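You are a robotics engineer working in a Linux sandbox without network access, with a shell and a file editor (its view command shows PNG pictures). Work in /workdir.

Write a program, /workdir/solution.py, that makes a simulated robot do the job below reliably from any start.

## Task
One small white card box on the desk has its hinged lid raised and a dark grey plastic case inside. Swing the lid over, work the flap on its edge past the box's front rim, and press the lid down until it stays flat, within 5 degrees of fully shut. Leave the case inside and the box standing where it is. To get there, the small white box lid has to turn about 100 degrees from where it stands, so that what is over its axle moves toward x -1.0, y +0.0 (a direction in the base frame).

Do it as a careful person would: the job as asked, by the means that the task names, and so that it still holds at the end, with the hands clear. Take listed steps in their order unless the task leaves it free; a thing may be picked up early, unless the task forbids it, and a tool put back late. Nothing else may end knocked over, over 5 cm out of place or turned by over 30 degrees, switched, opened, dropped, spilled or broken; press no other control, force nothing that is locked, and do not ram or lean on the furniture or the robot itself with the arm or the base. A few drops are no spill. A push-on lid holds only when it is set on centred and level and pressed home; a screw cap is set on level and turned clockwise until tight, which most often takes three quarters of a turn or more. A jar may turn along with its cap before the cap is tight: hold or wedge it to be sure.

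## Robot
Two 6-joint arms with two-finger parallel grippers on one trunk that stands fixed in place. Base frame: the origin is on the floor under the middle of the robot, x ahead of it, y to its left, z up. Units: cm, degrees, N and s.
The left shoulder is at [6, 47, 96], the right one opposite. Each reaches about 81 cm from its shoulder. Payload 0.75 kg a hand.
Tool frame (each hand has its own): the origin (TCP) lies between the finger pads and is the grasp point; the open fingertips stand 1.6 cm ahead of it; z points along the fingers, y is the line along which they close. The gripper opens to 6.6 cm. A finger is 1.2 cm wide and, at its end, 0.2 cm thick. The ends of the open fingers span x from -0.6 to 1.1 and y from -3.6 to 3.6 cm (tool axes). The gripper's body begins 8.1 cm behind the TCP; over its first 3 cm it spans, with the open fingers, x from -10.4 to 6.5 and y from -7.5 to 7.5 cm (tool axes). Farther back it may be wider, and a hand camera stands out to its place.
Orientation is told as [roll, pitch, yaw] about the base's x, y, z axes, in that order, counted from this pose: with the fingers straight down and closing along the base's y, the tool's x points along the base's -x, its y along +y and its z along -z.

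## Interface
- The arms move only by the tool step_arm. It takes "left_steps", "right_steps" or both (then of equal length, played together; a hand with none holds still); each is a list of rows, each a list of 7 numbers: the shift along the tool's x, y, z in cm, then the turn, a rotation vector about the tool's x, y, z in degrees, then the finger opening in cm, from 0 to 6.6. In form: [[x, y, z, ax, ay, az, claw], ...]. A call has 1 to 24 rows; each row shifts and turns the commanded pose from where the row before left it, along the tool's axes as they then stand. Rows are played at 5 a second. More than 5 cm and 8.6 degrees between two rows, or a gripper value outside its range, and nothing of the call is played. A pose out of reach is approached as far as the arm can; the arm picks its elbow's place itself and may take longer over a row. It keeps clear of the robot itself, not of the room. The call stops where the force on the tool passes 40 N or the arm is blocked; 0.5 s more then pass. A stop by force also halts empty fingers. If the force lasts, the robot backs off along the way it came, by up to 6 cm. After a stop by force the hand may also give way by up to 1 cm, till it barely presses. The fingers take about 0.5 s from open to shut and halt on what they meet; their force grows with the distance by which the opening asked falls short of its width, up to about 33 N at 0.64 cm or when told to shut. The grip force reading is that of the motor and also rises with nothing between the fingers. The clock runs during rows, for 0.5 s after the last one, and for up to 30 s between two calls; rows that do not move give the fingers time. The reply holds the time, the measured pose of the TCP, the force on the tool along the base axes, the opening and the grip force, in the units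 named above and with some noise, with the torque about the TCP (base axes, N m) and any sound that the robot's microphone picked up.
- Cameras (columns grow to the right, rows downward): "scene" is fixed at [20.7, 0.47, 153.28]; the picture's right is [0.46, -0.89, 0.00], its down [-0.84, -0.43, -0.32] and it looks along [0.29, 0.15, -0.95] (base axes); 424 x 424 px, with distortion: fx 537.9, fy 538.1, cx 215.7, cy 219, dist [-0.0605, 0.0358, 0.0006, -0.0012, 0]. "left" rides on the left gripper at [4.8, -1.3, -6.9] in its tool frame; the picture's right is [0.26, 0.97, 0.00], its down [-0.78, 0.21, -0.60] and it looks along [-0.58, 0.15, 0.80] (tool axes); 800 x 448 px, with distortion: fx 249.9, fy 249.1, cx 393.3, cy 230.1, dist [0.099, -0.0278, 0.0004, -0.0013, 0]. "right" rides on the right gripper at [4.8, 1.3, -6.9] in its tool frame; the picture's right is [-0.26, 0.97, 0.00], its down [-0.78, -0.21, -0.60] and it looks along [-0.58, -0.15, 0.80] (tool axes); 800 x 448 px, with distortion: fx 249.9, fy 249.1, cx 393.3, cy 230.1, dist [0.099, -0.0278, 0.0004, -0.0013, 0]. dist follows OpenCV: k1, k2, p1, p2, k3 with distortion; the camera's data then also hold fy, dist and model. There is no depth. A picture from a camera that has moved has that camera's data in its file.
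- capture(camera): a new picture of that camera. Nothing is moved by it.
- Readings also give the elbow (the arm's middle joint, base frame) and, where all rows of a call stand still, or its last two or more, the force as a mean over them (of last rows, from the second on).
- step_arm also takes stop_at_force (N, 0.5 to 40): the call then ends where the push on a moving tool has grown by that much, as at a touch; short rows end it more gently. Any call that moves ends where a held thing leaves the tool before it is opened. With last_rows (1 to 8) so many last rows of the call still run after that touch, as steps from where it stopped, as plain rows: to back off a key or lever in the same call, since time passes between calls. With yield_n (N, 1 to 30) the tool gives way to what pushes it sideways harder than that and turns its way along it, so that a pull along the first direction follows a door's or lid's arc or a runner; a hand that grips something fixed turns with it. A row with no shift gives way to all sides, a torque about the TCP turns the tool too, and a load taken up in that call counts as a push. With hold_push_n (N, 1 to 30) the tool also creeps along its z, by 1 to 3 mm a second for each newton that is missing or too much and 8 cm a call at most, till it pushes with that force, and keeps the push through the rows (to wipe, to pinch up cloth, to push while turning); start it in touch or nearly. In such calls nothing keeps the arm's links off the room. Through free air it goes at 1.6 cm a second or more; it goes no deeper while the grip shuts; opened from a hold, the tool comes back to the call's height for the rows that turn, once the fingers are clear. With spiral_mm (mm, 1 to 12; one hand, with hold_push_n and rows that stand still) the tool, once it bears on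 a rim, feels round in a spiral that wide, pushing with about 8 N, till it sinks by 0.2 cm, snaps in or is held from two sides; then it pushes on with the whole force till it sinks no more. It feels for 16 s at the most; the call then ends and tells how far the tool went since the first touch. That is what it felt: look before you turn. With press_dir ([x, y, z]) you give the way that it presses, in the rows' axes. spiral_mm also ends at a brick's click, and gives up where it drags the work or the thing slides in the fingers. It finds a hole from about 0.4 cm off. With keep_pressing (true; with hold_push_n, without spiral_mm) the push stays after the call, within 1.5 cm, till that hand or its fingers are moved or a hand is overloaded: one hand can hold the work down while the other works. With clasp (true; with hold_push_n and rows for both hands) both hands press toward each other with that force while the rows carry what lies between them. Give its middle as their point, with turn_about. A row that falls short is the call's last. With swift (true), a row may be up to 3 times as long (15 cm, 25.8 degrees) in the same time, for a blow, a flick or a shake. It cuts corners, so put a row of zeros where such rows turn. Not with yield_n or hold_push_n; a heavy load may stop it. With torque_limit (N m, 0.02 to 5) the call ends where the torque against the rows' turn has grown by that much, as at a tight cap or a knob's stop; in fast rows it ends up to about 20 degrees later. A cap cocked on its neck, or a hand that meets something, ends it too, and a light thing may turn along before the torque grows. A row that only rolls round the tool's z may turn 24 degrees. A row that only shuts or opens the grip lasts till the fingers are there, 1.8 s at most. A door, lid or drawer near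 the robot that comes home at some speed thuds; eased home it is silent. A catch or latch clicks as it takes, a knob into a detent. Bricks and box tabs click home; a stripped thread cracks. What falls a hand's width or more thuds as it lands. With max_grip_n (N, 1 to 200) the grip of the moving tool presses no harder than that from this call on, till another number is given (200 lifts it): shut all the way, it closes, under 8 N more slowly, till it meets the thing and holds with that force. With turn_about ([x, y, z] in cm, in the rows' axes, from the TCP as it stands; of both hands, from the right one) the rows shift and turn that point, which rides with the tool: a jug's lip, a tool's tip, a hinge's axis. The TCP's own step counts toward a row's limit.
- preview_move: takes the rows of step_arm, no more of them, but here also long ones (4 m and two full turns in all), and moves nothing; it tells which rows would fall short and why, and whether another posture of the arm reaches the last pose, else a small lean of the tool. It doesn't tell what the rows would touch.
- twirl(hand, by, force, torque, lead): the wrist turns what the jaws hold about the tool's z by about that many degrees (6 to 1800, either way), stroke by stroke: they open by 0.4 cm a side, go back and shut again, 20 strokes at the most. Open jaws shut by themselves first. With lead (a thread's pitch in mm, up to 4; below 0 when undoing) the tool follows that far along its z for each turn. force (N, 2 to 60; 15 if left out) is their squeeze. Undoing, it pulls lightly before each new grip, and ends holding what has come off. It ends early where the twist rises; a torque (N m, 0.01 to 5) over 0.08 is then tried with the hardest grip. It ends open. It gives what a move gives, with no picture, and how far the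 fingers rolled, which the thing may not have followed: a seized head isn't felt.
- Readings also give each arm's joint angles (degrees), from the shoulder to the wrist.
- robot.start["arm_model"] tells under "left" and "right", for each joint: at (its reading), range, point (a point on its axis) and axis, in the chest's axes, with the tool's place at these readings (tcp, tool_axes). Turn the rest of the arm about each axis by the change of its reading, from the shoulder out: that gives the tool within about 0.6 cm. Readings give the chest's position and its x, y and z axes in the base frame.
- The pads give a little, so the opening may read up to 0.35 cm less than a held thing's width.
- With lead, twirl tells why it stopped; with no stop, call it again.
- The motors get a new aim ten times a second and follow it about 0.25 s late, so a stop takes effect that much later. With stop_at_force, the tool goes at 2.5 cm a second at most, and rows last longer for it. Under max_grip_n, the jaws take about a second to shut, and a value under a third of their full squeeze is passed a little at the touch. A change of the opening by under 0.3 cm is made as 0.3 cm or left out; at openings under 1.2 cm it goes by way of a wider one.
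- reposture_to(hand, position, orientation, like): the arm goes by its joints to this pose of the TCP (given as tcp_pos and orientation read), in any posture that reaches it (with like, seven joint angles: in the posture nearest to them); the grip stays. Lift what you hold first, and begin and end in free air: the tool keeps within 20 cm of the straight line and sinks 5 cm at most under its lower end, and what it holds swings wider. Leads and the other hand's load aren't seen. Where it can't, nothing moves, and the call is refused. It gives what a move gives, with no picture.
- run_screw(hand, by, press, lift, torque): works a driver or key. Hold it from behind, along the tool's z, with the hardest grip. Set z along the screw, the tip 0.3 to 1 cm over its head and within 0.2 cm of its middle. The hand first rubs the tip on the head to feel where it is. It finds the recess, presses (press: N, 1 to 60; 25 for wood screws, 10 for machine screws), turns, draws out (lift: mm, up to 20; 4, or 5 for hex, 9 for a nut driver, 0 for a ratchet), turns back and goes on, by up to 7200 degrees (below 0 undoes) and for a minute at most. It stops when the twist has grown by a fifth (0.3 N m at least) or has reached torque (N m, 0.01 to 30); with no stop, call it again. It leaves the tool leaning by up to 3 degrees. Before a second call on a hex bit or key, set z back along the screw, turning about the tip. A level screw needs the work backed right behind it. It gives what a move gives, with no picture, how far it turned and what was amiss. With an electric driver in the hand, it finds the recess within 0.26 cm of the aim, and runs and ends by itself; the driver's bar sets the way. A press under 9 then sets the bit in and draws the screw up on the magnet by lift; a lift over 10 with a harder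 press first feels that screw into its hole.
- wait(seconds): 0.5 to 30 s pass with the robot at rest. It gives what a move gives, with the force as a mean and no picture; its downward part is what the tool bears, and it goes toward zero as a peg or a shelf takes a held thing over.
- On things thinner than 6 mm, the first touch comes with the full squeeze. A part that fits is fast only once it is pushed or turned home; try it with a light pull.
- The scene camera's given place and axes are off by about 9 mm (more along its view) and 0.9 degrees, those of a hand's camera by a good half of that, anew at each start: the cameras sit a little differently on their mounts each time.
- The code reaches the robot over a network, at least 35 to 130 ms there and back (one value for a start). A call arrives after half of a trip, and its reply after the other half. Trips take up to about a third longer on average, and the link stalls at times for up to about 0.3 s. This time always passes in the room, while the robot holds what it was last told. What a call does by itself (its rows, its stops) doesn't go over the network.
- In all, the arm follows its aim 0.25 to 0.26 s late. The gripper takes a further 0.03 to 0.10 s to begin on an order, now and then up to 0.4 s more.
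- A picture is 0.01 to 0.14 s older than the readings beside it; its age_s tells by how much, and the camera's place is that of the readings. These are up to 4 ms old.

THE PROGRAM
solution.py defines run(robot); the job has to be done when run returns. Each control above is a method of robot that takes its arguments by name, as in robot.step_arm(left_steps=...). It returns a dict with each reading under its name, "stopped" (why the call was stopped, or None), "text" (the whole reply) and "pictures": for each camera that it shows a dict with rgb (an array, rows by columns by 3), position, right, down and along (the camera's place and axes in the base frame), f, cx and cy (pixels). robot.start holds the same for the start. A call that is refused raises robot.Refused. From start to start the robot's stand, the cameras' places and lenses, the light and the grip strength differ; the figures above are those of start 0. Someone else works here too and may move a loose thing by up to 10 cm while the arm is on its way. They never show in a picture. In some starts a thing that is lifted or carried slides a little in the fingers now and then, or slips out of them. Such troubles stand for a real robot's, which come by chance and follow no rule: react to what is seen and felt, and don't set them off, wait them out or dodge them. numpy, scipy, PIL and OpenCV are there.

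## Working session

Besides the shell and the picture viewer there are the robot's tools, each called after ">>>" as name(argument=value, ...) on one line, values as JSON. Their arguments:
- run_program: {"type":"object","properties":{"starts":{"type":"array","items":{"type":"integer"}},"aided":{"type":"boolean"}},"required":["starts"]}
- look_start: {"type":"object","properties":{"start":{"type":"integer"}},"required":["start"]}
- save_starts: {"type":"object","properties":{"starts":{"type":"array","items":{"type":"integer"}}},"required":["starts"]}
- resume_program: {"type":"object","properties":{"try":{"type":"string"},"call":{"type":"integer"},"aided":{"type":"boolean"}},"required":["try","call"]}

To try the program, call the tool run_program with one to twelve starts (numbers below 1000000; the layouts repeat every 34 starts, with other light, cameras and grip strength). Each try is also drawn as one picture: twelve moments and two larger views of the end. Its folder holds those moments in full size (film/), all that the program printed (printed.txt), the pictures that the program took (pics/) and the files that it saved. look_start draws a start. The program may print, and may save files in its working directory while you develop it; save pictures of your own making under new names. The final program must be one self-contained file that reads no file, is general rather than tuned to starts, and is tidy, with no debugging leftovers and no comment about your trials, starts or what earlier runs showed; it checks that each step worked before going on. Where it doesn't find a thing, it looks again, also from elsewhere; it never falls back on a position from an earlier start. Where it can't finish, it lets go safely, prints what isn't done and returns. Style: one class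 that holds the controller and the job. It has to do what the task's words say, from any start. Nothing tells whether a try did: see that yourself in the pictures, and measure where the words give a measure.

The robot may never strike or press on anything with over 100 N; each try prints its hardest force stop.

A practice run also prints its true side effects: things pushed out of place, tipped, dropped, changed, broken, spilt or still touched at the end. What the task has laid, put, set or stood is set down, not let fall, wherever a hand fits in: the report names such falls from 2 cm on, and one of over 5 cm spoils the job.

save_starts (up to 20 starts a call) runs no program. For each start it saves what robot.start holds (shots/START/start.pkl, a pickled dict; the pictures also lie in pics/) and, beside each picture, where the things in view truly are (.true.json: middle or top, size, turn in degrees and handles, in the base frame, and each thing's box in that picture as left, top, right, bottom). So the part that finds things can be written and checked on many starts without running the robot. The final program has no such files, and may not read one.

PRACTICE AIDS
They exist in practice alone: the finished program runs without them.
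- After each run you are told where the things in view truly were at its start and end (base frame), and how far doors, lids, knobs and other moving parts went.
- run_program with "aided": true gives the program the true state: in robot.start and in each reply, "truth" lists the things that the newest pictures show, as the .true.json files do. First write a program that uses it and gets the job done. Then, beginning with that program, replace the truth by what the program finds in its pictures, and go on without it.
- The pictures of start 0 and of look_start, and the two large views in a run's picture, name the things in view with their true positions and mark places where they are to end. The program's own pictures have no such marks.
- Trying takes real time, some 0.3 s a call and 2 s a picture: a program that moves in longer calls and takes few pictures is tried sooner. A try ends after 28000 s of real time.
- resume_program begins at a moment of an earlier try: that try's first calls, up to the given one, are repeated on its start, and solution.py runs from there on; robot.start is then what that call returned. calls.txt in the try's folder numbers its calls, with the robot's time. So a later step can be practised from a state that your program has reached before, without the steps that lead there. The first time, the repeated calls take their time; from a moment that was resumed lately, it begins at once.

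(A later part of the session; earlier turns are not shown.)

```bash
cd /workdir && ls && ls dev runs && cat dev/s1.py
```

```text
__pycache__
dev
pics
runs
shots
solution.py
start0
dev:
c1.py
ctl.py
dbg.py
dv.py
e1.py
e2.py
e3.py
e4.py
e5.py
e6.py
e7.py
e8.py
f1.py
f2.py
f3.py
j1.py
j2.py
k1.py
kin.py
lib0.py
mk.sh
mont.py
plot.py
r1.py
r2.py
rp.py
rp2.py
s1.py
s1_a.py
s1_b.py
s2.py
s2_old.py
show.py
t1.py
v1.py
v2.py
vis.py
x1.py
x2.py
x3.py

runs:
002_start1
004_start0
005_start0
006_start0
007_start2
008_start2
008_start3
009_start2
010_start2
011_start0
012_start2
013_start2
014_start2
015_start0
015_start1
015_start2
015_start3
016_start0
016_start1
016_start3
"""Shut the small white card box: swing the lid over, tuck its flap in, press it flat.

The arms' readings are too coarse for a flap of one centimetre, so each hand steers by its own
camera, which sees both its fingertips and the edges of the box. The box is lighter than the
flap is stiff, so the left hand backs it while the right hand folds the flap.

Lengths are in cm, angles in degrees. The box frame has its origin under the middle of the box,
x toward the hinge, y to the left and z up.
"""
import itertools
from types import SimpleNamespace

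import cv2
import numpy as np
from scipy.spatial.transform import Rotation

HALF = np.array([3.1, 4.6, 1.292])      # half sizes of the tray
RIM = 2 * HALF[2]
CARD = 0.1                              # thickness of the card
HINGE = np.array([3.13, 0.0, 2.652])
LID_LENGTH = 6.2
FOLD = (5.886, -0.066)                  # the flap's fold, along the lid and above it
FLAP_LENGTH, FLAP_HALF = 1.08, 4.14
RAISED, RIM_LID = 100.0, 10.0           # the lid when raised, and when the folded flap meets the rim
SPLAYED, TUCKED = 36.6, -3.0            # the flap's lean out of square when free, and when inside
SPLAY_RANGE = (-20.0, 40.0)
OPEN = 6.6
DESK_COLOUR = np.array([225.0, 206, 180])

# Points of a finger in tool axes, y counted outward from its pad.
TIP = np.array([0.33, 0.0, 1.5])
CORNER = np.array([0.82, 0.0, 1.5])     # the tip's corner on the camera's side
FINGER_EDGES = np.array([[[0.68, 0, 1.5], [-0.02, 0, 1.5]],
                         [[-0.21, 0.01, 1.36], [-1.34, 0.31, -2.0]],
                         [[0.84, 0.24, 1.41], [1.46, 1.39, -1.5]]])
FINGER_HULLS = (np.array([[0.82, 0, 1.5], [0.82, 0.2, 1.5], [-0.16, 0, 1.5], [-2.6, 0.63, -5.6],
                          [1.9, 0, -3.5], [1.85, 2.1, -3.3], [0, 2.4, -5.8]]),
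                np.array([[1.8, 0.1, -3.1], [1.8, 2.4, -3.1], [2.5, 0.1, -4.4], [2.5, 2.7, -4.4],
                          [2.5, 0.1, -6.2], [2.5, 2.7, -6.2], [0, 2.4, -5.8], [0, 0.1, -5.8]]))


# ---------------------------------------------------------------- geometry

def turn(vector):
    return Rotation.from_rotvec(np.asarray(vector, float), degrees=True).as_matrix()


def turn_vector(matrix):
    return Rotation.from_matrix(matrix).as_rotvec(degrees=True)


def heading(matrix):
    return np.degrees(np.arctan2(matrix[1, 0] - matrix[0, 1], matrix[0, 0] + matrix[1, 1]))


def aim(yaw, dip, roll=0.0):
    """Tool axes for fingers that point along yaw and dip under the level; unrolled, the camera is below."""
    return turn([0, 0, yaw]) @ turn([0, 90 + dip, 0]) @ turn([0, 0, roll])


def on_lid(lid, along, above=0.0, y=0.0):
    """The point that lies so far from the hinge along the lid and so far above it."""
    return HINGE + turn([0, lid, 0]) @ [-along, y, above]


def on_flap(lid, splay, down, out=0.0, y=0.0):
    """The point that lies so far down the flap from its fold and so far out from it."""
    return on_lid(lid, *FOLD, y) + turn([0, lid + splay, 0]) @ [-out, 0, -down]


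# ---------------------------------------------------------------- pictures

def camera_axes(pic):
    return Rotation.from_matrix(np.c_[pic["right"], pic["down"], pic["along"]]).as_matrix()


def project(pic, points):
    """Pixels of points given in the camera's axes."""
    z = np.maximum(points[..., 2], 1e-3)
    x, y = points[..., 0] / z, points[..., 1] / z
    r2 = np.minimum(x * x + y * y, 3.5)
    k1, k2, p1, p2, k3 = pic["dist"]
    gain = 1 + r2 * (k1 + r2 * (k2 + r2 * k3))
    return np.stack([pic["cx"] + pic["f"] * (x * gain + 2 * p1 * x * y + p2 * (r2 + 2 * x * x)),
                     pic["cy"] + pic["fy"] * (y * gain + p1 * (r2 + 2 * y * y) + 2 * p2 * x * y)], -1)


def blurred(pic, sigma):
    """The picture, smoothed, with its brightness and colour cast evened out by the desk's colour."""
    colours = pic["rgb"][::4, ::4].reshape(-1, 3)
    light = colours[np.argsort(colours.sum(1))][int(0.72 * len(colours)):int(0.88 * len(colours))]
    gain = DESK_COLOUR / np.maximum(np.median(light, axis=0), 30)
    return cv2.GaussianBlur((pic["rgb"] * gain).astype(np.float32), (0, 0), sigma)


def sample(image, pixels):
    flat = np.clip(pixels, -9, 9999).reshape(-1, pixels.shape[-2], 2).astype(np.float32)
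    return cv2.remap(image, flat, None, cv2.INTER_LINEAR).reshape(*pixels.shape[:-1], -1)


def clear_view(pic):
    view = np.zeros(pic["rgb"].shape[:2], np.float32)
    view[5:-5, 5:-5] = 1
    return view


def coolness(colour):
    return (colour[..., 2] - colour[..., 0]) / (colour[..., 2] + colour[..., 0] + 20)


def finger_step(inner, outer):
    """How much a pair of colours looks like a dark finger before a lighter ground, 0 to 1."""
    a, b = inner.mean(-1), outer.mean(-1)
    return np.clip(4 * (b - a) / (b + a + 40) - 0.3, 0, 1) * np.clip((b - 80) / 40, 0, 1) * (a < 150)


def card_step(inner, outer):
    """How much a pair of colours looks like white card before a darker or warmer ground, 0 to 1."""
    a, b = inner.mean(-1), outer.mean(-1)
    step = np.hypot(8 * np.maximum(coolness(inner) - coolness(outer), 0),
                    6 * np.maximum(a - b, 0) / (a + b + 40))
    return np.tanh(step) * np.clip((a - 50) / 50, 0, 1) * np.clip((coolness(inner) + 0.14) / 0.08, 0, 1)


def edge_normals(see, points, along, outward):
    """Pixels of edge points, and the edges' outward normals in the picture."""
    pixels = see(points)
    normals = (see(points + 0.01 * along) - pixels)[:, ::-1] * [-1, 1]
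    normals /= np.linalg.norm(normals, axis=1, keepdims=True) + 1e-12
    side = (normals * (see(points + 0.01 * outward) - pixels)).sum(1, keepdims=True)
    return pixels, normals * np.sign(side)


def nearest_edges(image, pixels, normals, reach, step):
    """Where the picture's edges cross the normals, and how strong they are."""
    offsets = np.arange(-reach - 2, reach + 2.01, 0.5)
    across, along = pixels[:, None] + offsets[None, :, None] * normals[:, None], normals[:, None, ::-1] * [-1, 1]
    colours = np.mean([sample(image, across + k * along) for k in (-2, 0, 2)], axis=0)
    slope = np.linalg.norm(colours[:, 5:-3] - colours[:, 3:-5], axis=-1)
    offsets = offsets[4:-4]
    peak = np.zeros(slope.shape, bool)
    peak[:, 1:-1] = (slope[:, 1:-1] >= slope[:, :-2]) & (slope[:, 1:-1] > slope[:, 2:])
    strength = step(colours[:, :-8], colours[:, 8:]) * np.tanh(slope / 12) * peak
    best = np.clip((strength * np.exp(-(offsets / reach) ** 2)).argmax(1), 1, len(offsets) - 2)
    rows = np.arange(len(pixels))
    a, b, c = slope[rows, best - 1], slope[rows, best], slope[rows, best + 1]
    found = offsets[best] + 0.5 * np.clip(0.5 * (a - c) / np.minimum(a - 2 * b + c, -1e-6), -1, 1)
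    return pixels + found[:, None] * normals, strength[rows, best]


def adjust(model, x, prior, spread, targets, normals, weights, scale):
    """Robust least squares: the parameters that bring the model's pixels onto the edges, and the misses."""
    def misses(x):
        return ((model(x) - targets) * normals).sum(1)

    for _ in range(3):
        miss = misses(x)
        jac = np.stack([(misses(x + 1e-3 * e) - miss) / 1e-3 for e in np.eye(len(x))], 1)
        w = weights / (1 + (miss / scale) ** 2) ** 2 / scale ** 2
        x = x - np.linalg.solve(jac.T @ (jac * w[:, None]) + np.diag(spread ** -2.0),
                                jac.T @ (w * miss) + (x - prior) / spread ** 2)
    return x, misses(x)


# ---------------------------------------------------------------- the fingers in their camera

def finger_point(point, side, width):
    return point * [1, side, 1] + [0, side * width / 2, 0]


def fit_fingers(pic, eye, axes, width):
    """The camera's place and axes in the tool frame, from the open fingers' outline; None if it is unclear."""
    points, along, outward, labels = [], [], [], []
    for label, (side, (k, count)) in enumerate(itertools.product((-1, 1), enumerate((8, 20, 20)))):
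        ends = finger_point(FINGER_EDGES[k], side, width)
        points.append(np.linspace(*ends, count))
        along.append(np.tile(ends[1] - ends[0], (count, 1)))
        outward.append(points[-1] - finger_point(np.array([0.3, 0.2, -1.0]), side, width))
        labels += [label] * count
    points, along, outward = np.vstack(points), np.vstack(along), np.vstack(outward)

    def see(x, p=points):
        return project(pic, (p - eye - x[:3]) @ turn(x[3:]) @ axes)

    x, spread = np.zeros(6), np.full(6, 0.5)
    normals = edge_normals(lambda p: see(x, p), points, along, outward)[1]
    shifts = np.array(list(itertools.product(np.arange(-1.4, 1.41, 0.14), repeat=3)))
    pixels, image = project(pic, (points - eye - shifts[:, None]) @ axes), blurred(pic, 1.5)
    score = finger_step(sample(image, pixels - 3 * normals), sample(image, pixels + 3 * normals))
    x[:3] = shifts[score.sum(1).argmax()]
    image = blurred(pic, 0.7)
    for reach in (8, 6, 4, 3):
        pixels, normals = edge_normals(lambda p: see(x, p), points, along, outward)
        targets, strength = nearest_edges(image, pixels, normals, reach, finger_step)
        x, miss = adjust(see, x, np.zeros(6), spread, targets, normals, 3 * strength, reach / 3)
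    hits = np.bincount(labels, (np.abs(miss) < 1) & (strength > 0.2)).reshape(2, 3)
    fit_fingers.dbg = hits
    if (hits < [4, 6, 10]).any():
        return None
    return eye + x[:3], turn(x[3:]) @ axes


def view_past_fingers(pic, eye, axes, width):
    view = clear_view(pic)
    for side, hull in itertools.product((-1, 1), FINGER_HULLS):
        outline = project(pic, (finger_point(hull, side, width) - eye) @ axes)
        cv2.fillConvexPoly(view, cv2.convexHull(np.clip(outline, -3000, 3000).round().astype(np.int32)), 0)
    return cv2.erode(view, np.ones((7, 7), np.uint8))


# ---------------------------------------------------------------- the box in a camera

def box_parts(lid, splay):
    """Middle, axes and half sizes of the tray, the lid and the flap."""
    return [(np.array([0, 0, HALF[2]]), np.eye(3), HALF),
            (on_lid(lid, LID_LENGTH / 2), turn([0, lid, 0]), np.array([LID_LENGTH / 2, HALF[1], 0.06])),
            (on_flap(lid, splay, FLAP_LENGTH / 2), turn([0, lid + splay, 0]),
             np.array([0.06, FLAP_HALF, FLAP_LENGTH / 2]))]


def ray_entry(part, eye, points):
    """At what share of the way to each point the line of sight enters a part, and across which axis."""
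    middle, axes, half = part
    origin, ray = (eye - middle) @ axes, (points - eye) @ axes + 1e-9
    first, second = (-half - origin) / ray, (half - origin) / ray
    near = np.minimum(first, second)
    hit = (near.max(1) < np.maximum(first, second).min(1)) & (near.max(1) > 0)
    return np.where(hit, near.max(1), np.inf), near.argmax(1)


def box_edges(eye, lid, splay):
    """Points on the edges at which the eye sees card before something else."""
    parts, found = box_parts(lid, splay), []
    for index, (middle, axes, half) in enumerate(parts):
        local_eye = (eye - middle) @ axes
        for k, sign_a, sign_b in itertools.product(range(3), (-1, 1), (-1, 1)):
            a, b, count = (k + 1) % 3, (k + 2) % 3, int(2 * half[k] / 0.22)
            if count < 2:
                continue
            local = np.zeros((count, 3))
            local[:, k] = ((np.arange(count) + 0.5) / count * 2 - 1) * half[k]
            local[:, a], local[:, b] = sign_a * half[a], sign_b * half[b]
            # A rim stands out against the dark inside, unless the wall's inner face shows.
            rim = (index == 0 and k != 2 and local[0, 2] > 0 and local_eye[2] > half[2]
                   and half[1 - k] - local_eye[1 - k] * np.sign(local[0, 1 - k]) < 0.3 * (local_eye[2] - half[2]))
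            outline = (sign_a * local_eye[a] > half[a]) != (sign_b * local_eye[b] > half[b])
            at_hinge = k == 1 and local[0, 0] > 0 and (lid > 45 if index == 1 else index == 0 and local[0, 2] > 0)
            if at_hinge or not (rim or outline):
                continue
            away = local @ axes.T
            if rim:
                away = np.zeros((count, 3))
                away[:, 1 - k] = -np.sign(local[0, 1 - k])
                local = local + CARD * away
            points = middle + local @ axes.T
            outward = np.cross(axes[:, k], points - eye)
            outward *= (np.sign((outward * away).sum(1)) / np.linalg.norm(outward, axis=1))[:, None]
            shown = np.ones(count, bool)
            for other in {0, 1, 2} - {index}:
                shown &= ray_entry(parts[other], eye, points)[0] > 1 - 0.12 / np.linalg.norm(eye - middle)
                beside, face = ray_entry(parts[other], eye, points + 0.1 * outward)
                shown &= np.isinf(beside) | ((other == 0) & (face == 2))
            found.append(np.c_[np.full(count, index), local, np.tile(axes[:, k], (count, 1)), outward][shown])
    found = np.vstack(found)
    return SimpleNamespace(part=found[:, 0].astype(int), local=found[:, 1:4], along=found[:, 4:7],
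                           outward=found[:, 7:])


def edge_points(edges, lid, splay):
    middles, axes, _ = (np.array(v)[edges.part] for v in zip(*box_parts(lid, splay)))
    return middles + np.einsum("nij,nj->ni", axes, edges.local)


def fit_box(pic, view, guesses, spread, search):
    """Lay the box's edges on a picture.

    Each guess is (eye, axes, lid, splay), with the camera in the box frame; the one that suits
    best when shifted by up to `search` pixels is refined. `spread` is the doubt in the box's
    shift, its turn, the lid and the splay.
    """
    gap = 2.5 + search / 35
    steps = np.arange(-int(search / gap * 1.3), int(search / gap * 1.3) + 1) * gap / 1.3
    shifts = np.array(list(itertools.product(steps, steps)))
    image, best = blurred(pic, gap / 2), (-np.inf,)
    for guess in guesses:
        eye, axes, lid, splay = guess
        edges = box_edges(eye, lid, splay)
        pixels, normals = edge_normals(lambda p: project(pic, (p - eye) @ axes),
                                       edge_points(edges, lid, splay), edges.along, edges.outward)
        tried, across = pixels[::2] + shifts[:, None], gap * normals[::2]
        score = card_step(sample(image, tried - across), sample(image, tried + across)) - 0.3
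        score = (score * sample(view, tried)[..., 0]).sum(1) - 2 * (shifts ** 2).sum(1) / search ** 2
        if score.max() > best[0]:
            best = score.max(), guess, edges, pixels + shifts[score.argmax()], normals
    _, (eye, axes, lid, splay), edges, targets, normals = best

    def camera(x):
        return turn(x[3:6]) @ eye + x[:3], turn(x[3:6]) @ axes

    def see(x, points=None):
        place, frame = camera(x)
        return project(pic, ((edge_points(edges, x[6], x[7]) if points is None else points) - place) @ frame)

    prior, spread = np.r_[np.zeros(6), lid, splay], np.array(spread, float)
    x = adjust(see, prior, prior, spread * np.r_[np.ones(6), 0.01, 0.01], targets, normals,
               sample(view, targets)[:, 0] * 100 + 1, 60.0)[0]
    image = blurred(pic, 0.7)
    for reach in (10, 8, 6, 5, 4, 3):
        edges = box_edges(camera(x)[0], x[6], x[7])
        pixels, normals = edge_normals(lambda p: see(x, p), edge_points(edges, x[6], x[7]),
                                       edges.along, edges.outward)
        targets, strength = nearest_edges(image, pixels, normals, reach, card_step)
        shown = sample(view, pixels)[:, 0] * sample(view, targets)[:, 0] > 0.5
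        x, miss = adjust(see, x, prior, spread, targets, normals, strength * shown, reach / 3)
        x[7] = np.clip(x[7], *SPLAY_RANGE)
    hit = (np.abs(miss) < 1) & (strength > 0.2) & shown
    place, frame = camera(x)
    return SimpleNamespace(eye=place, axes=frame, lid=x[6], splay=x[7],
                           hits=np.bincount(edges.part, hit, 3), shown=np.bincount(edges.part, shown, 3),
                           dbg=(pixels, shown, hit))


def open_trays(pic):
    """Place and heading, in the base frame, of each dark oblong that could be the open tray seen from above."""
    image, found = blurred(pic, 0.6), []
    matrix = np.array([[pic["f"], 0, pic["cx"]], [0, pic["fy"], pic["cy"]], [0, 0, 1]])
    for limit in (130, 105, 155, 80):
        dark = ((image.mean(-1) < limit) & (coolness(image) > -0.06)).astype(np.uint8)
        dark = cv2.morphologyEx(dark, cv2.MORPH_OPEN, np.ones((5, 5), np.uint8))
        for outline in cv2.findContours(dark, cv2.RETR_EXTERNAL, cv2.CHAIN_APPROX_NONE)[0]:
            if cv2.contourArea(outline) < 250:
                continue
            rays = cv2.undistortPoints(outline.astype(float), matrix, np.asarray(pic["dist"], float))[:, 0]
            rays = np.c_[rays, np.ones(len(rays))] @ camera_axes(pic).T
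            if rays[:, 2].max() > -0.3:
                continue
            flat = (rays[:, :2] / -rays[:, 2:]).astype(np.float32)
            middle, size, angle = cv2.minAreaRect(flat)
            yaw = (angle + (90 if size[0] > size[1] else 0) + 90) % 180 - 90
            drop = np.sqrt(8.6 * 5.5 / (size[0] * size[1]))
            place = pic["position"] + drop * np.r_[middle, -1] - [0, 0, RIM]
            if (1.25 < max(size) / min(size) < 2.1 and cv2.contourArea(flat) > 0.75 * size[0] * size[1]
                    and 20 < place[0] < 75 and abs(place[1]) < 40 and 50 < place[2] < 92
                    and all(np.linalg.norm(place[:2] - other[:2]) > 3 for other, _ in found)):
                found.append((place, yaw))
    return found
```

```bash
cd /workdir && cat dev/s2.py && cat dev/dbg.py dev/x3.py dev/mk.sh
```

```text
# ---------------------------------------------------------------- the controller and the job

class BoxCloser:
    """Both arms, what they know of the box, and the job. A step that fails raises RuntimeError."""

    BACKER = aim(-90, 48)               # left fingers: from the left, down at the box
    TUCKER = aim(30, 38, -90)           # right fingers: from the front, one above the other
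    TUCK_WIDTH = 3.0
    TUCK_Y = 3.1                        # the flap is pushed nearly in line with the backing finger
    TUCK_LID = 21.0
    LEARNING = np.array([0.3, 0.6, 0.3, 0, 0.3, 0])
    NAIL = finger_point(CORNER, 1, TUCK_WIDTH)      # the corner of the lower right finger that works the flap
    LIDS = (0, 4, 9, 14, 19, 25, 33, 42, 52, 63, 75, 87, 100, 112)

    def __init__(self, robot):
        self.robot, self.reading = robot, robot.start
        self.left, self.right = self.make_hand("left"), self.make_hand("right")
        self.left.post, self.left.stance = np.array([-1.0, 10, 7]), self.BACKER
        self.right.post, self.right.stance = np.array([-8, -3.5, 6.5]), self.TUCKER
        self.left.perch, self.left.gaze = np.array([-3.0, 16, 12]), aim(-80, 66)
        self.right.perch, self.right.gaze = np.array([-9.0, -3, 12]), aim(25, 66, -90)
        self.place, self.yaw, self.lid, self.splay = None, 0.0, RAISED, SPLAYED

    # ------------------------------------------------------------ arms

    def make_hand(self, name):
        start = self.robot.start
        model, pic = start["arm_model"][name], start["pictures"][name]
        free = [i for i, (low, high) in enumerate(model["range"]) if high > low]
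        chest, base = np.array(start["chest axes"]).T, np.array(start["chest position"])
        axes = np.array(model["axis"])[free] @ chest.T
        hand = SimpleNamespace(
            name=name, free=free, zero=np.array(model["at"])[free], limits=np.array(model["range"])[free],
            pivots=np.array(model["point"])[free] @ chest.T + base,
            pins=axes / np.linalg.norm(axes, axis=1, keepdims=True), tcp=chest @ model["tcp"] + base,
            tool=Rotation.from_matrix(chest @ np.array(model["tool_axes"]).T).as_matrix(),
            lag_up=np.array([-0.17, -0.55, -0.65, 0, 0.05, 0]), lag_down=np.array([0.1, 2.0, 0.35, 0, 0.45, 0]),
            sense=np.ones(6),
            width=float(np.clip(start[name + "_gripper_width"], 0, 6.6)), calibrated=False,
            origin=np.zeros(3), frame=np.eye(3), skew=np.eye(3))
        tcp, hand.attitude = hand.order = self.read_pose(hand)
        hand.home, hand.order_joints = hand.order, self.joints(hand)
        hand.goal = hand.order_joints
        hand.eye, hand.camera = (pic["position"] - tcp) @ hand.attitude, hand.attitude.T @ camera_axes(pic)
        return hand

    def read_pose(self, hand):
        angles = Rotation.from_euler("xyz", self.reading[hand.name + "_orientation"], degrees=True)
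        return np.array(self.reading[hand.name + "_tcp_pos"], float), angles.as_matrix() @ np.diag([-1.0, 1, -1])

    def joints(self, hand):
        return self.inverse(hand, *self.read_pose(hand),
                            np.array(self.reading[hand.name + "_joint angles"])[hand.free])[0]

    @staticmethod
    def forward(hand, joints):
        """TCP, tool axes and Jacobian at the given joint angles."""
        spin, shift, pivots, pins = np.eye(3), np.zeros(3), [], []
        for pivot, pin, angle in zip(hand.pivots, hand.pins, joints - hand.zero):
            pivots.append(spin @ pivot + shift)
            pins.append(spin @ pin)
            step = turn(pins[-1] * angle)
            spin, shift = step @ spin, step @ (shift - pivots[-1]) + pivots[-1]
        tcp = spin @ hand.tcp + shift
        return tcp, spin @ hand.tool, np.vstack([np.radians(np.cross(pins, tcp - np.array(pivots))).T,
                                                 np.transpose(pins)])

    def inverse(self, hand, tcp, axes, joints):
        """The nearest joint angles for a pose, and whether they reach it."""
        for _ in range(40):
            at, frame, jac = self.forward(hand, joints)
            error = np.r_[tcp - at, turn_vector(axes @ frame.T)]
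            if np.abs(error).max() < 1e-3:
                break
            step = np.linalg.solve(jac.T @ jac + 1e-4 * np.eye(6), jac.T @ error)
            joints = np.clip(joints + step * min(1, 15 / np.abs(step).max()), *hand.limits.T)
        return joints, np.abs(error).max() < 0.05

    def plan(self, hand, joints, tips, attitude, pace):
        """Joint angles along each straight leg of the fingertips' way."""
        tcp, axes, _ = self.forward(hand, joints)
        tip, legs = tcp + axes @ TIP, []
        for goal in tips:
            twist = turn_vector(axes.T @ attitude)
            count = int(max(np.linalg.norm(goal - tip) / pace, np.linalg.norm(twist) / 6)) + 1
            legs.append([])
            for share in np.arange(1, count + 1) / count:
                frame = axes @ turn(twist * share)
                joints, reached = self.inverse(hand, tip + (goal - tip) * share - frame @ TIP, frame, joints)
                if not reached:
                    raise RuntimeError(f"the {hand.name} hand does not reach its place")
                legs[-1].append(joints)
            tip, axes = goal, attitude
        return legs

    def travel(self, hand, tips, attitude, pace, touching=False):
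        """Take the fingertips through places in the base frame, as the arm reads them, `pace` cm a row.

        Each joint trails its order by its friction, so the order leads by what was last seen of that,
        and the slack is taken up before a joint turns back. A move in touch keeps the push it has.
        """
        joints = start = hand.goal if touching else self.joints(hand)
        rows = []
        for leg in self.plan(hand, joints, tips, attitude, pace):
            for k, angles in enumerate(leg):
                turned = (leg[min(k + 3, len(leg) - 1)] - joints) * hand.sense < (-0.25 if touching else -0.1)
                hand.sense = np.where(turned, -hand.sense, hand.sense)
                lag = np.where(hand.sense > 0, hand.lag_up, hand.lag_down)
                if turned[1:3].any() and pace <= 1:
                    for _ in range(2):
                        rows += self.rows_to(hand, np.where(turned, joints - lag, hand.order_joints))
                moves = turned | ((angles - joints) * hand.sense > 0)
                joints = np.where(moves, angles, joints)
                rows += self.rows_to(hand, np.where(moves, joints - lag, hand.order_joints))
        hand.attitude, hand.goal = attitude, joints
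        for first in range(0, len(rows), 24):
            self.reading = self.robot.step_arm(**{hand.name + "_steps": rows[first:first + 24]})
            if self.reading["stopped"]:
                hand.order = self.read_pose(hand)
                hand.order_joints = hand.goal = self.joints(hand)
                raise RuntimeError(f"the {hand.name} arm was stopped ({self.reading['stopped']})")
        if not touching:
            seen = self.joints(hand) - hand.order_joints
            for lag, side in ((hand.lag_up, 1), (hand.lag_down, -1)):
                lag += ((hand.sense == side) & (joints != start)) * self.LEARNING * np.clip(seen - lag, -0.6, 0.6)

    def rows_to(self, hand, joints):
        """The rows that take a hand's order on to the pose of these joint angles."""
        (start, frame), (tcp, axes, _) = hand.order, self.forward(hand, joints)
        hand.order, hand.order_joints = (tcp, axes), joints
        twist = turn_vector(frame.T @ axes)
        count = int(max(np.linalg.norm(tcp - start) / 4.8, np.linalg.norm(twist) / 8.4)) + 1
        return [np.r_[(tcp - start) @ frame @ turn(twist * k / count) / count, twist / count, hand.width].tolist()
                for k in range(count)]

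    def where(self, hand, point=TIP):
        """A point of the hand, and the hand's axes, in the box frame."""
        tcp, axes = self.read_pose(hand)
        true_axes = hand.skew.T @ axes
        return (tcp + axes @ TIP - hand.origin) @ hand.frame + true_axes @ (point - TIP), true_axes

    def move(self, hand, *places, axes=None, point=TIP, pace=1.0, touching=False):
        """Take a point of the hand through places in the box frame."""
        attitude = hand.attitude if axes is None else hand.skew @ axes
        offset = hand.skew.T @ attitude @ (point - TIP)
        tips = [hand.origin + hand.frame @ (place - offset) for place in places]
        self.travel(hand, tips, attitude, pace, touching)

    def set_width(self, hand, width):
        hand.width = width
        self.reading = self.robot.step_arm(**{hand.name + "_steps": [[0.0] * 6 + [width]] * 2})

    def withdraw(self, hand):
        """Draw a hand back along its fingers and take it to where it started."""
        tcp, axes = self.read_pose(hand)
        home, attitude = hand.home
        if np.linalg.norm(tcp - home) > 3:
            self.travel(hand, [tcp + axes @ (TIP - [0, 0, 5])], axes, 1)
            self.travel(hand, [home + attitude @ TIP], attitude, 3)
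        self.set_width(hand, OPEN)

    # ------------------------------------------------------------ looking

    def capture(self, camera):
        return self.robot.capture(camera=camera)["pictures"][camera]

    def find_box(self):
        """Place the box roughly from the scene camera. Tells whether it was seen."""
        pic, best = self.capture("scene"), None
        for place, yaw in open_trays(pic):
            frame = turn([0, 0, yaw])
            fit = SimpleNamespace(eye=(pic["position"] - place) @ frame, axes=frame.T @ camera_axes(pic))
            for _ in range(2):
                fit = fit_box(pic, clear_view(pic), [(fit.eye, fit.axes, RAISED, SPLAYED)],
                              [2, 2, 4, 1, 1, 5, 8, 1], 8)
            fit.share = fit.hits.sum() / max(fit.shown.sum(), 200)
            if fit.share > 0.6 and (best is None or fit.share > best.share):
                best = fit
        if best is None:
            return False
        frame = camera_axes(pic) @ best.axes.T
        self.place, self.yaw = pic["position"] - frame @ best.eye, heading(frame)
        for hand in (self.left, self.right):
            hand.origin, hand.frame = self.place, turn([0, 0, self.yaw])
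            hand.skew = hand.frame
        return True

    def calibrate(self, hand):
        """Find how the camera sits to the open fingers. They stay dark while the desk passes behind them."""
        lightest = self.robot.start["pictures"][hand.name]["rgb"]
        for shift in ([0, 0, 0], [-3, 3, 0], [-3, -3, 2], [2, 4, 2], [0, -5, 3]):
            self.move(hand, hand.perch + shift, axes=hand.gaze, pace=3)
            pic = self.capture(hand.name)
            lightest = np.maximum(lightest, pic["rgb"])
            mount = fit_fingers({**pic, "rgb": lightest}, hand.eye, hand.camera,
                                self.reading[hand.name + "_gripper_width"])
            if mount:
                (hand.eye, hand.camera), hand.calibrated = mount, True
                return
        raise RuntimeError(f"the {hand.name} camera does not show its fingertips clearly")

    def glance(self, hand, lids=None, splays=None, afresh=False):
        """Measure where the hand is from the box, and how lid and flap stand. Tells whether the box showed."""
        pic, width = self.capture(hand.name), self.reading[hand.name + "_gripper_width"]
        eye, axes = self.where(hand, hand.eye)
        axes, view = axes @ hand.camera, view_past_fingers(pic, hand.eye, hand.camera, width)
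        states = list(itertools.product(lids or [self.lid], splays or [self.splay]))
        if afresh:
            guesses = [(eye * scale, turn(eye / np.linalg.norm(eye) * roll) @ axes, *state)
                       for scale in (0.9, 1, 1.1) for roll in (-5, 0, 5) for state in states]
            fit = self.fit(pic, view, guesses, [3, 3, 3, 8, 8, 8, 4, 3], 80)
            fit = self.fit(pic, view, [(fit.eye, fit.axes, fit.lid, fit.splay)], [1, 1, 1, 4, 4, 4, 4, 3], 10)
        else:
            fit = self.fit(pic, view, [(eye, axes, *state) for state in states],
                           [0.4, 0.4, 0.4, 0.5, 0.5, 2, 3, 5], 16)
        if fit.hits[0] < 20 or max(fit.hits[0] / fit.shown[0], fit.hits.sum() / fit.shown.sum() - 0.1) < 0.5:
            return False
        true_axes = fit.axes @ hand.camera.T
        tcp, axes = self.read_pose(hand)
        hand.skew = axes @ true_axes.T
        hand.frame = turn([0, 0, np.clip(self.yaw, heading(hand.skew) - 7, heading(hand.skew) + 7)])
        hand.origin = tcp + axes @ TIP - hand.frame @ (fit.eye - true_axes @ (hand.eye - TIP))
        if hand is self.right or splays:
            self.lid, self.splay = fit.lid, fit.splay
        return True

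    fit = staticmethod(fit_box)

    def look(self, hand, lids=None, splays=None):
        if not (self.glance(hand, lids, splays) or self.glance(hand, lids, splays, afresh=True)):
            raise RuntimeError(f"the {hand.name} camera lost sight of the box")

    # ------------------------------------------------------------ the job

    def take_posts(self):
        """Bring both hands up to the box and let each measure it."""
        if not self.find_box() and self.place is None:
            raise RuntimeError("the box was not found")
        for hand in (self.right, self.left):
            if hand.calibrated:
                self.move(hand, hand.perch, axes=hand.gaze, pace=3)
            else:
                self.calibrate(hand)
        self.find_box()
        for hand in (self.right, self.left):
            self.move(hand, hand.post + [0, 0, 1.5], axes=hand.stance, pace=2)
            self.lock(hand)
            self.move(hand, hand.post, axes=hand.stance)

    def lock(self, hand, splays=None):
        if not (self.glance(hand, None, splays, True) or self.glance(hand, self.LIDS, splays, True)):
            raise RuntimeError(f"the {hand.name} camera does not show the box where it was")

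    def survey(self):
        """From the posts: the right camera reads the lid, the left one sees whether the flap sticks out."""
        self.lock(self.right)
        self.look(self.right, self.LIDS)
        lid = self.lid
        self.lock(self.left, [SPLAYED, TUCKED] if lid < RIM_LID + 0.5 else [SPLAYED])
        self.lid = lid

    def swing_lid(self):
        """Swing the lid over with the left fingertips, till the flap hangs a little above the rim."""
        hand, start = self.left, self.lid + 20
        self.move(hand, on_lid(start, 5.2, 0.3, 8), point=CORNER, axes=hand.stance, pace=2)
        self.look(hand)
        self.move(hand, on_lid(start, 5.6, 0.3, 6.5), on_lid(start, 5.6, 0.3, 3), point=CORNER)
        arc = [on_lid(lid, 5.2, 0.3, 3) for lid in np.arange(35, max(start - 5, 36), 5)[::-1]]
        self.move(hand, *arc, point=CORNER, pace=0.5)
        self.look(self.right, self.LIDS)
        for _ in range(6):
            if self.lid < self.TUCK_LID + 2:
                self.move(hand, self.where(hand)[0] + [0, 0.8, 1.5])
                return
            goal = self.lid - 0.85 * (self.lid - self.TUCK_LID)
            self.move(hand, self.where(hand)[0] + on_lid(goal, 5.2) - on_lid(self.lid, 5.2), pace=0.25)
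            self.look(self.right, list(np.arange(goal - 6, self.lid + 3, 3)))
        raise RuntimeError("the lid did not swing over")

    def lift_lid(self):
        """Raise a lid that has sunk with its flap outside, by a fingertip under the flap."""
        hand = self.right
        self.move(hand, [-5.5, 0.5, 4], point=self.NAIL)
        self.look(hand)
        under = on_flap(self.lid, SPLAYED, FLAP_LENGTH)[2] - 1
        self.move(hand, [-5, 0.5, under], [-4, 0.5, under], point=self.NAIL, pace=0.5)
        self.look(hand)
        self.move(hand, [-3.25, 0.5, under], [-3.2, 0.5, 3], [-3.05, 0.5, 4.1], point=self.NAIL, pace=0.2)
        self.move(hand, [-5, 0, 4.4], point=self.NAIL, pace=0.4)
        self.move(hand, hand.post)
        self.look(hand, self.LIDS)
        if self.lid < self.TUCK_LID - 4:
            raise RuntimeError("the lid did not come up again")

    def back_box(self):
        """Set the left fingertips against the box's back, at its left end."""
        hand = self.left
        self.move(hand, [3, 6.5, 6.5], [4.4, 6.5, 4], [4.4, 6, 1.6], axes=hand.stance, pace=1.5)
        self.look(hand)
        self.move(hand, [4.3, 3.7, 1.7], pace=0.7)
        self.look(hand)
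        self.move(hand, [3.92, 3.7, 1.7], pace=0.3)

    def push_flap(self, lid, along, above, splays):
        """One short push with the lower right fingertip, and a look at what it did."""
        self.move(self.right, on_lid(lid, along, above, self.TUCK_Y), point=self.NAIL, pace=0.08, touching=True)
        self.look(self.right, [self.lid + change for change in (1.5, 0, -1.5, -3, -4.5, -6)], splays)

    def tuck_flap(self):
        """Fold the flap past square well above the rim, then draw it down behind the rim."""
        hand = self.right
        self.move(hand, [-5.5, 0.5, 5.5], point=self.NAIL, axes=hand.stance)
        self.look(hand, list(range(9, 30, 3)), [SPLAYED])
        if self.lid < 14.5:
            return False
        lid = max(self.lid, 18.5)
        for along, y in ((7.6, -0.7), (6.65, -0.15)):
            self.move(hand, on_lid(lid, along, -0.65, self.TUCK_Y + y), point=self.NAIL, pace=0.5)
            self.look(hand)
        self.push_flap(lid, 6.15, -0.75, [15, 22, 29, 36])
        for along in np.arange(5.85, 5.4, -0.07):
            self.push_flap(lid, along, -0.78, [-16, -8, 0, 8, 16])
            if self.splay < -9:
                break
        else:
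            lid = 0
        while self.lid > 6 and on_lid(lid, along, -0.78)[2] > 2.9:
            lid -= min(3, (on_lid(lid, along, -0.78)[2] - 2.82) * 10)
            self.push_flap(lid, along, -0.78, [-18, -12, -6])
        self.move(hand, self.where(hand, self.NAIL)[0] + [-1, -0.3, 0.3], point=self.NAIL, pace=0.2)
        self.look(hand, splays=[TUCKED, SPLAYED])
        return self.lid < RIM_LID and self.splay < 15

    def press_lid(self):
        """Ease the lid down with the right fingertip."""
        hand = self.right
        self.move(hand, [-4, 1, 5], [-2.3, 0.5, 4.4], point=self.NAIL, axes=hand.stance)
        self.look(hand)
        self.move(hand, [-2.3, 0.5, 3.3], point=self.NAIL, pace=0.15, touching=True)
        for z in (3.05, 2.85, 2.7, 2.55):
            self.move(hand, [-2.3, 0.5, z], point=self.NAIL, pace=0.04, touching=True)
            self.look(hand, [0, 1.5, 3, 4.5])
            if self.lid < 1.2:
                break
        self.move(hand, [-2.6, 0.4, 4.2], point=self.NAIL, pace=0.3)

    def return_to_posts(self):
        self.move(self.right, self.right.post, pace=1.5)
        self.move(self.left, self.where(self.left)[0] + [0.4, 1, 1], [4, 8, 5], self.left.post, pace=1.5)
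        self.set_width(self.left, OPEN)

    def shut_box(self):
        self.take_posts()
        for attempt in itertools.count():
            self.survey()
            if self.lid < 2.2:
                return
            if attempt == 4:
                raise RuntimeError("the lid does not stay shut with its flap inside")
            self.set_width(self.left, 0.0)
            self.set_width(self.right, self.TUCK_WIDTH)
            tucked = self.splay < 15
            if not tucked:
                if self.lid < self.TUCK_LID - 4:
                    self.lift_lid()
                if self.lid > self.TUCK_LID + 4:
                    self.swing_lid()
            self.back_box()
            if tucked or self.tuck_flap():
                self.press_lid()
            self.return_to_posts()

    def run(self):
        for _ in range(3):
            try:
                self.shut_box()
                trouble = None
            except (RuntimeError, self.robot.Refused) as error:
                trouble = error
                print(f"Drawing back: {error}.")
            for hand in (self.right, self.left):
                self.withdraw(hand)
            if trouble is None:
                print(f"The box is shut: its flap is inside and its lid within {abs(self.lid):.1f} degrees of flat.")
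                return
        print(f"Not done: the box is not known to be shut, as {trouble}.")


class Dbg(BoxCloser):
    n=0; T={}; SAVE=True
    def capture(self,camera):
        d=self.robot.capture(camera=camera); self.T=things(d.get('truth')); self.cam=camera
        return d['pictures'][camera]
    def fit(self,*a):
        f=fit_box(*a); self.n+=1; self.lastfit=f
        if self.SAVE:
            pickle.dump(({k:v for k,v in a[0].items()},a[1]>0.5,*a[2:],{k:v for k,v in self.T.items() if 'white' in k},self.cam,self.stage),open(f'fit_{self.n:03d}.pkl','wb'))
            cv2.imwrite(f'fit_{self.n:03d}.jpg',draw(a[0],f,1,a[1]))
        return f
    def tell(self):
        T=self.T; b=T.get('small white box',{});l=T.get('small white box lid',{});f=T.get('small white box tuck flap',{})
        return f"TRUE {b.get('centre')} {b.get('yaw')} lid {l.get('now')} splay {-f.get('now',np.nan)}" if T else ''
    def out(self,*a):
        with open('log.txt','a') as f: print(*a,file=f)
    def find_box(self):
        r=super().find_box(); self.out('scene',r,None if self.place is None else self.place.round(1),round(self.yaw,1),self.tell()); return r
    def glance(self,hand,*a,**k):
        pt=self.NAIL if hand is self.right else TIP
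        p0=self.where(hand,pt)[0]; r=super().glance(hand,*a,**k); f=self.lastfit; p=self.where(hand,pt)[0]
        d=(p-on_lid(f.lid,*FOLD,p[1]))@turn([0,f.lid+f.splay,0])
        self.out(f"  #{self.n} {hand.name[0]}",'ok ' if r else 'BAD',f"lid {f.lid:.1f} sp {f.splay:.0f}",f.hits.astype(int),f.shown.astype(int),'at',p.round(2),'d',(p-p0).round(2),'s %.2f o %.2f'%(-d[2],-d[0]) if abs(d[0])<1 and hand is self.right else '','skew',turn_vector(hand.skew).round(1),self.tell())
        return r
    def travel(self,hand,*a,**k):
        j0=self.joints(hand); up,dn=hand.lag_up.copy(),hand.lag_down.copy()
        r=super().travel(hand,*a,**k)
        with open('joints.jsonl','a') as f: print(json.dumps(dict(h=hand.name,t=self.reading['t'],j0=j0.tolist(),j=self.joints(hand).tolist(),o=hand.order_joints.tolist(),up=up.tolist(),dn=dn.tolist(),stage=self.stage)),file=f)
        return r
    def move(self,hand,*places,point=TIP,**k):
        r=super().move(hand,*places,point=point,**k)
        snd=[l for l in self.reading['text'].split('\n') if any(w in l.lower() for w in('sound','heard','click','micro'))]
        self.out(f"t={self.reading['t']:.1f} {hand.name[0]} ->",np.round(places[-1],2),'err',(self.where(hand,point)[0]-places[-1]).round(2),self.reading['stopped'] or '',snd or '')
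        return r
    stage=''
def _wrap(name):
    def f(self,*a,**k):
        self.stage=name; self.out('==',name); r=getattr(BoxCloser,name)(self,*a,**k)
        if name in('tuck_flap','survey','lift_lid','swing_lid'): print(name[:5],'' if r is None else r,f'{self.lid:.1f}/{self.splay:.0f}',self.T and '(%s/%s)'%(self.T.get('small white box lid',{}).get('now'),self.T.get('small white box tuck flap',{}).get('now')) or '',end='; ')
        return r
    setattr(Dbg,name,f)
for _n in 'take_posts survey swing_lid lift_lid back_box tuck_flap press_lid return_to_posts withdraw'.split(): _wrap(_n)

def run(robot):
    Dbg(robot).run()
#!/bin/bash
cd /workdir/dev; cat "$@" > /workdir/solution.py; python3 -m py_compile /workdir/solution.py
```

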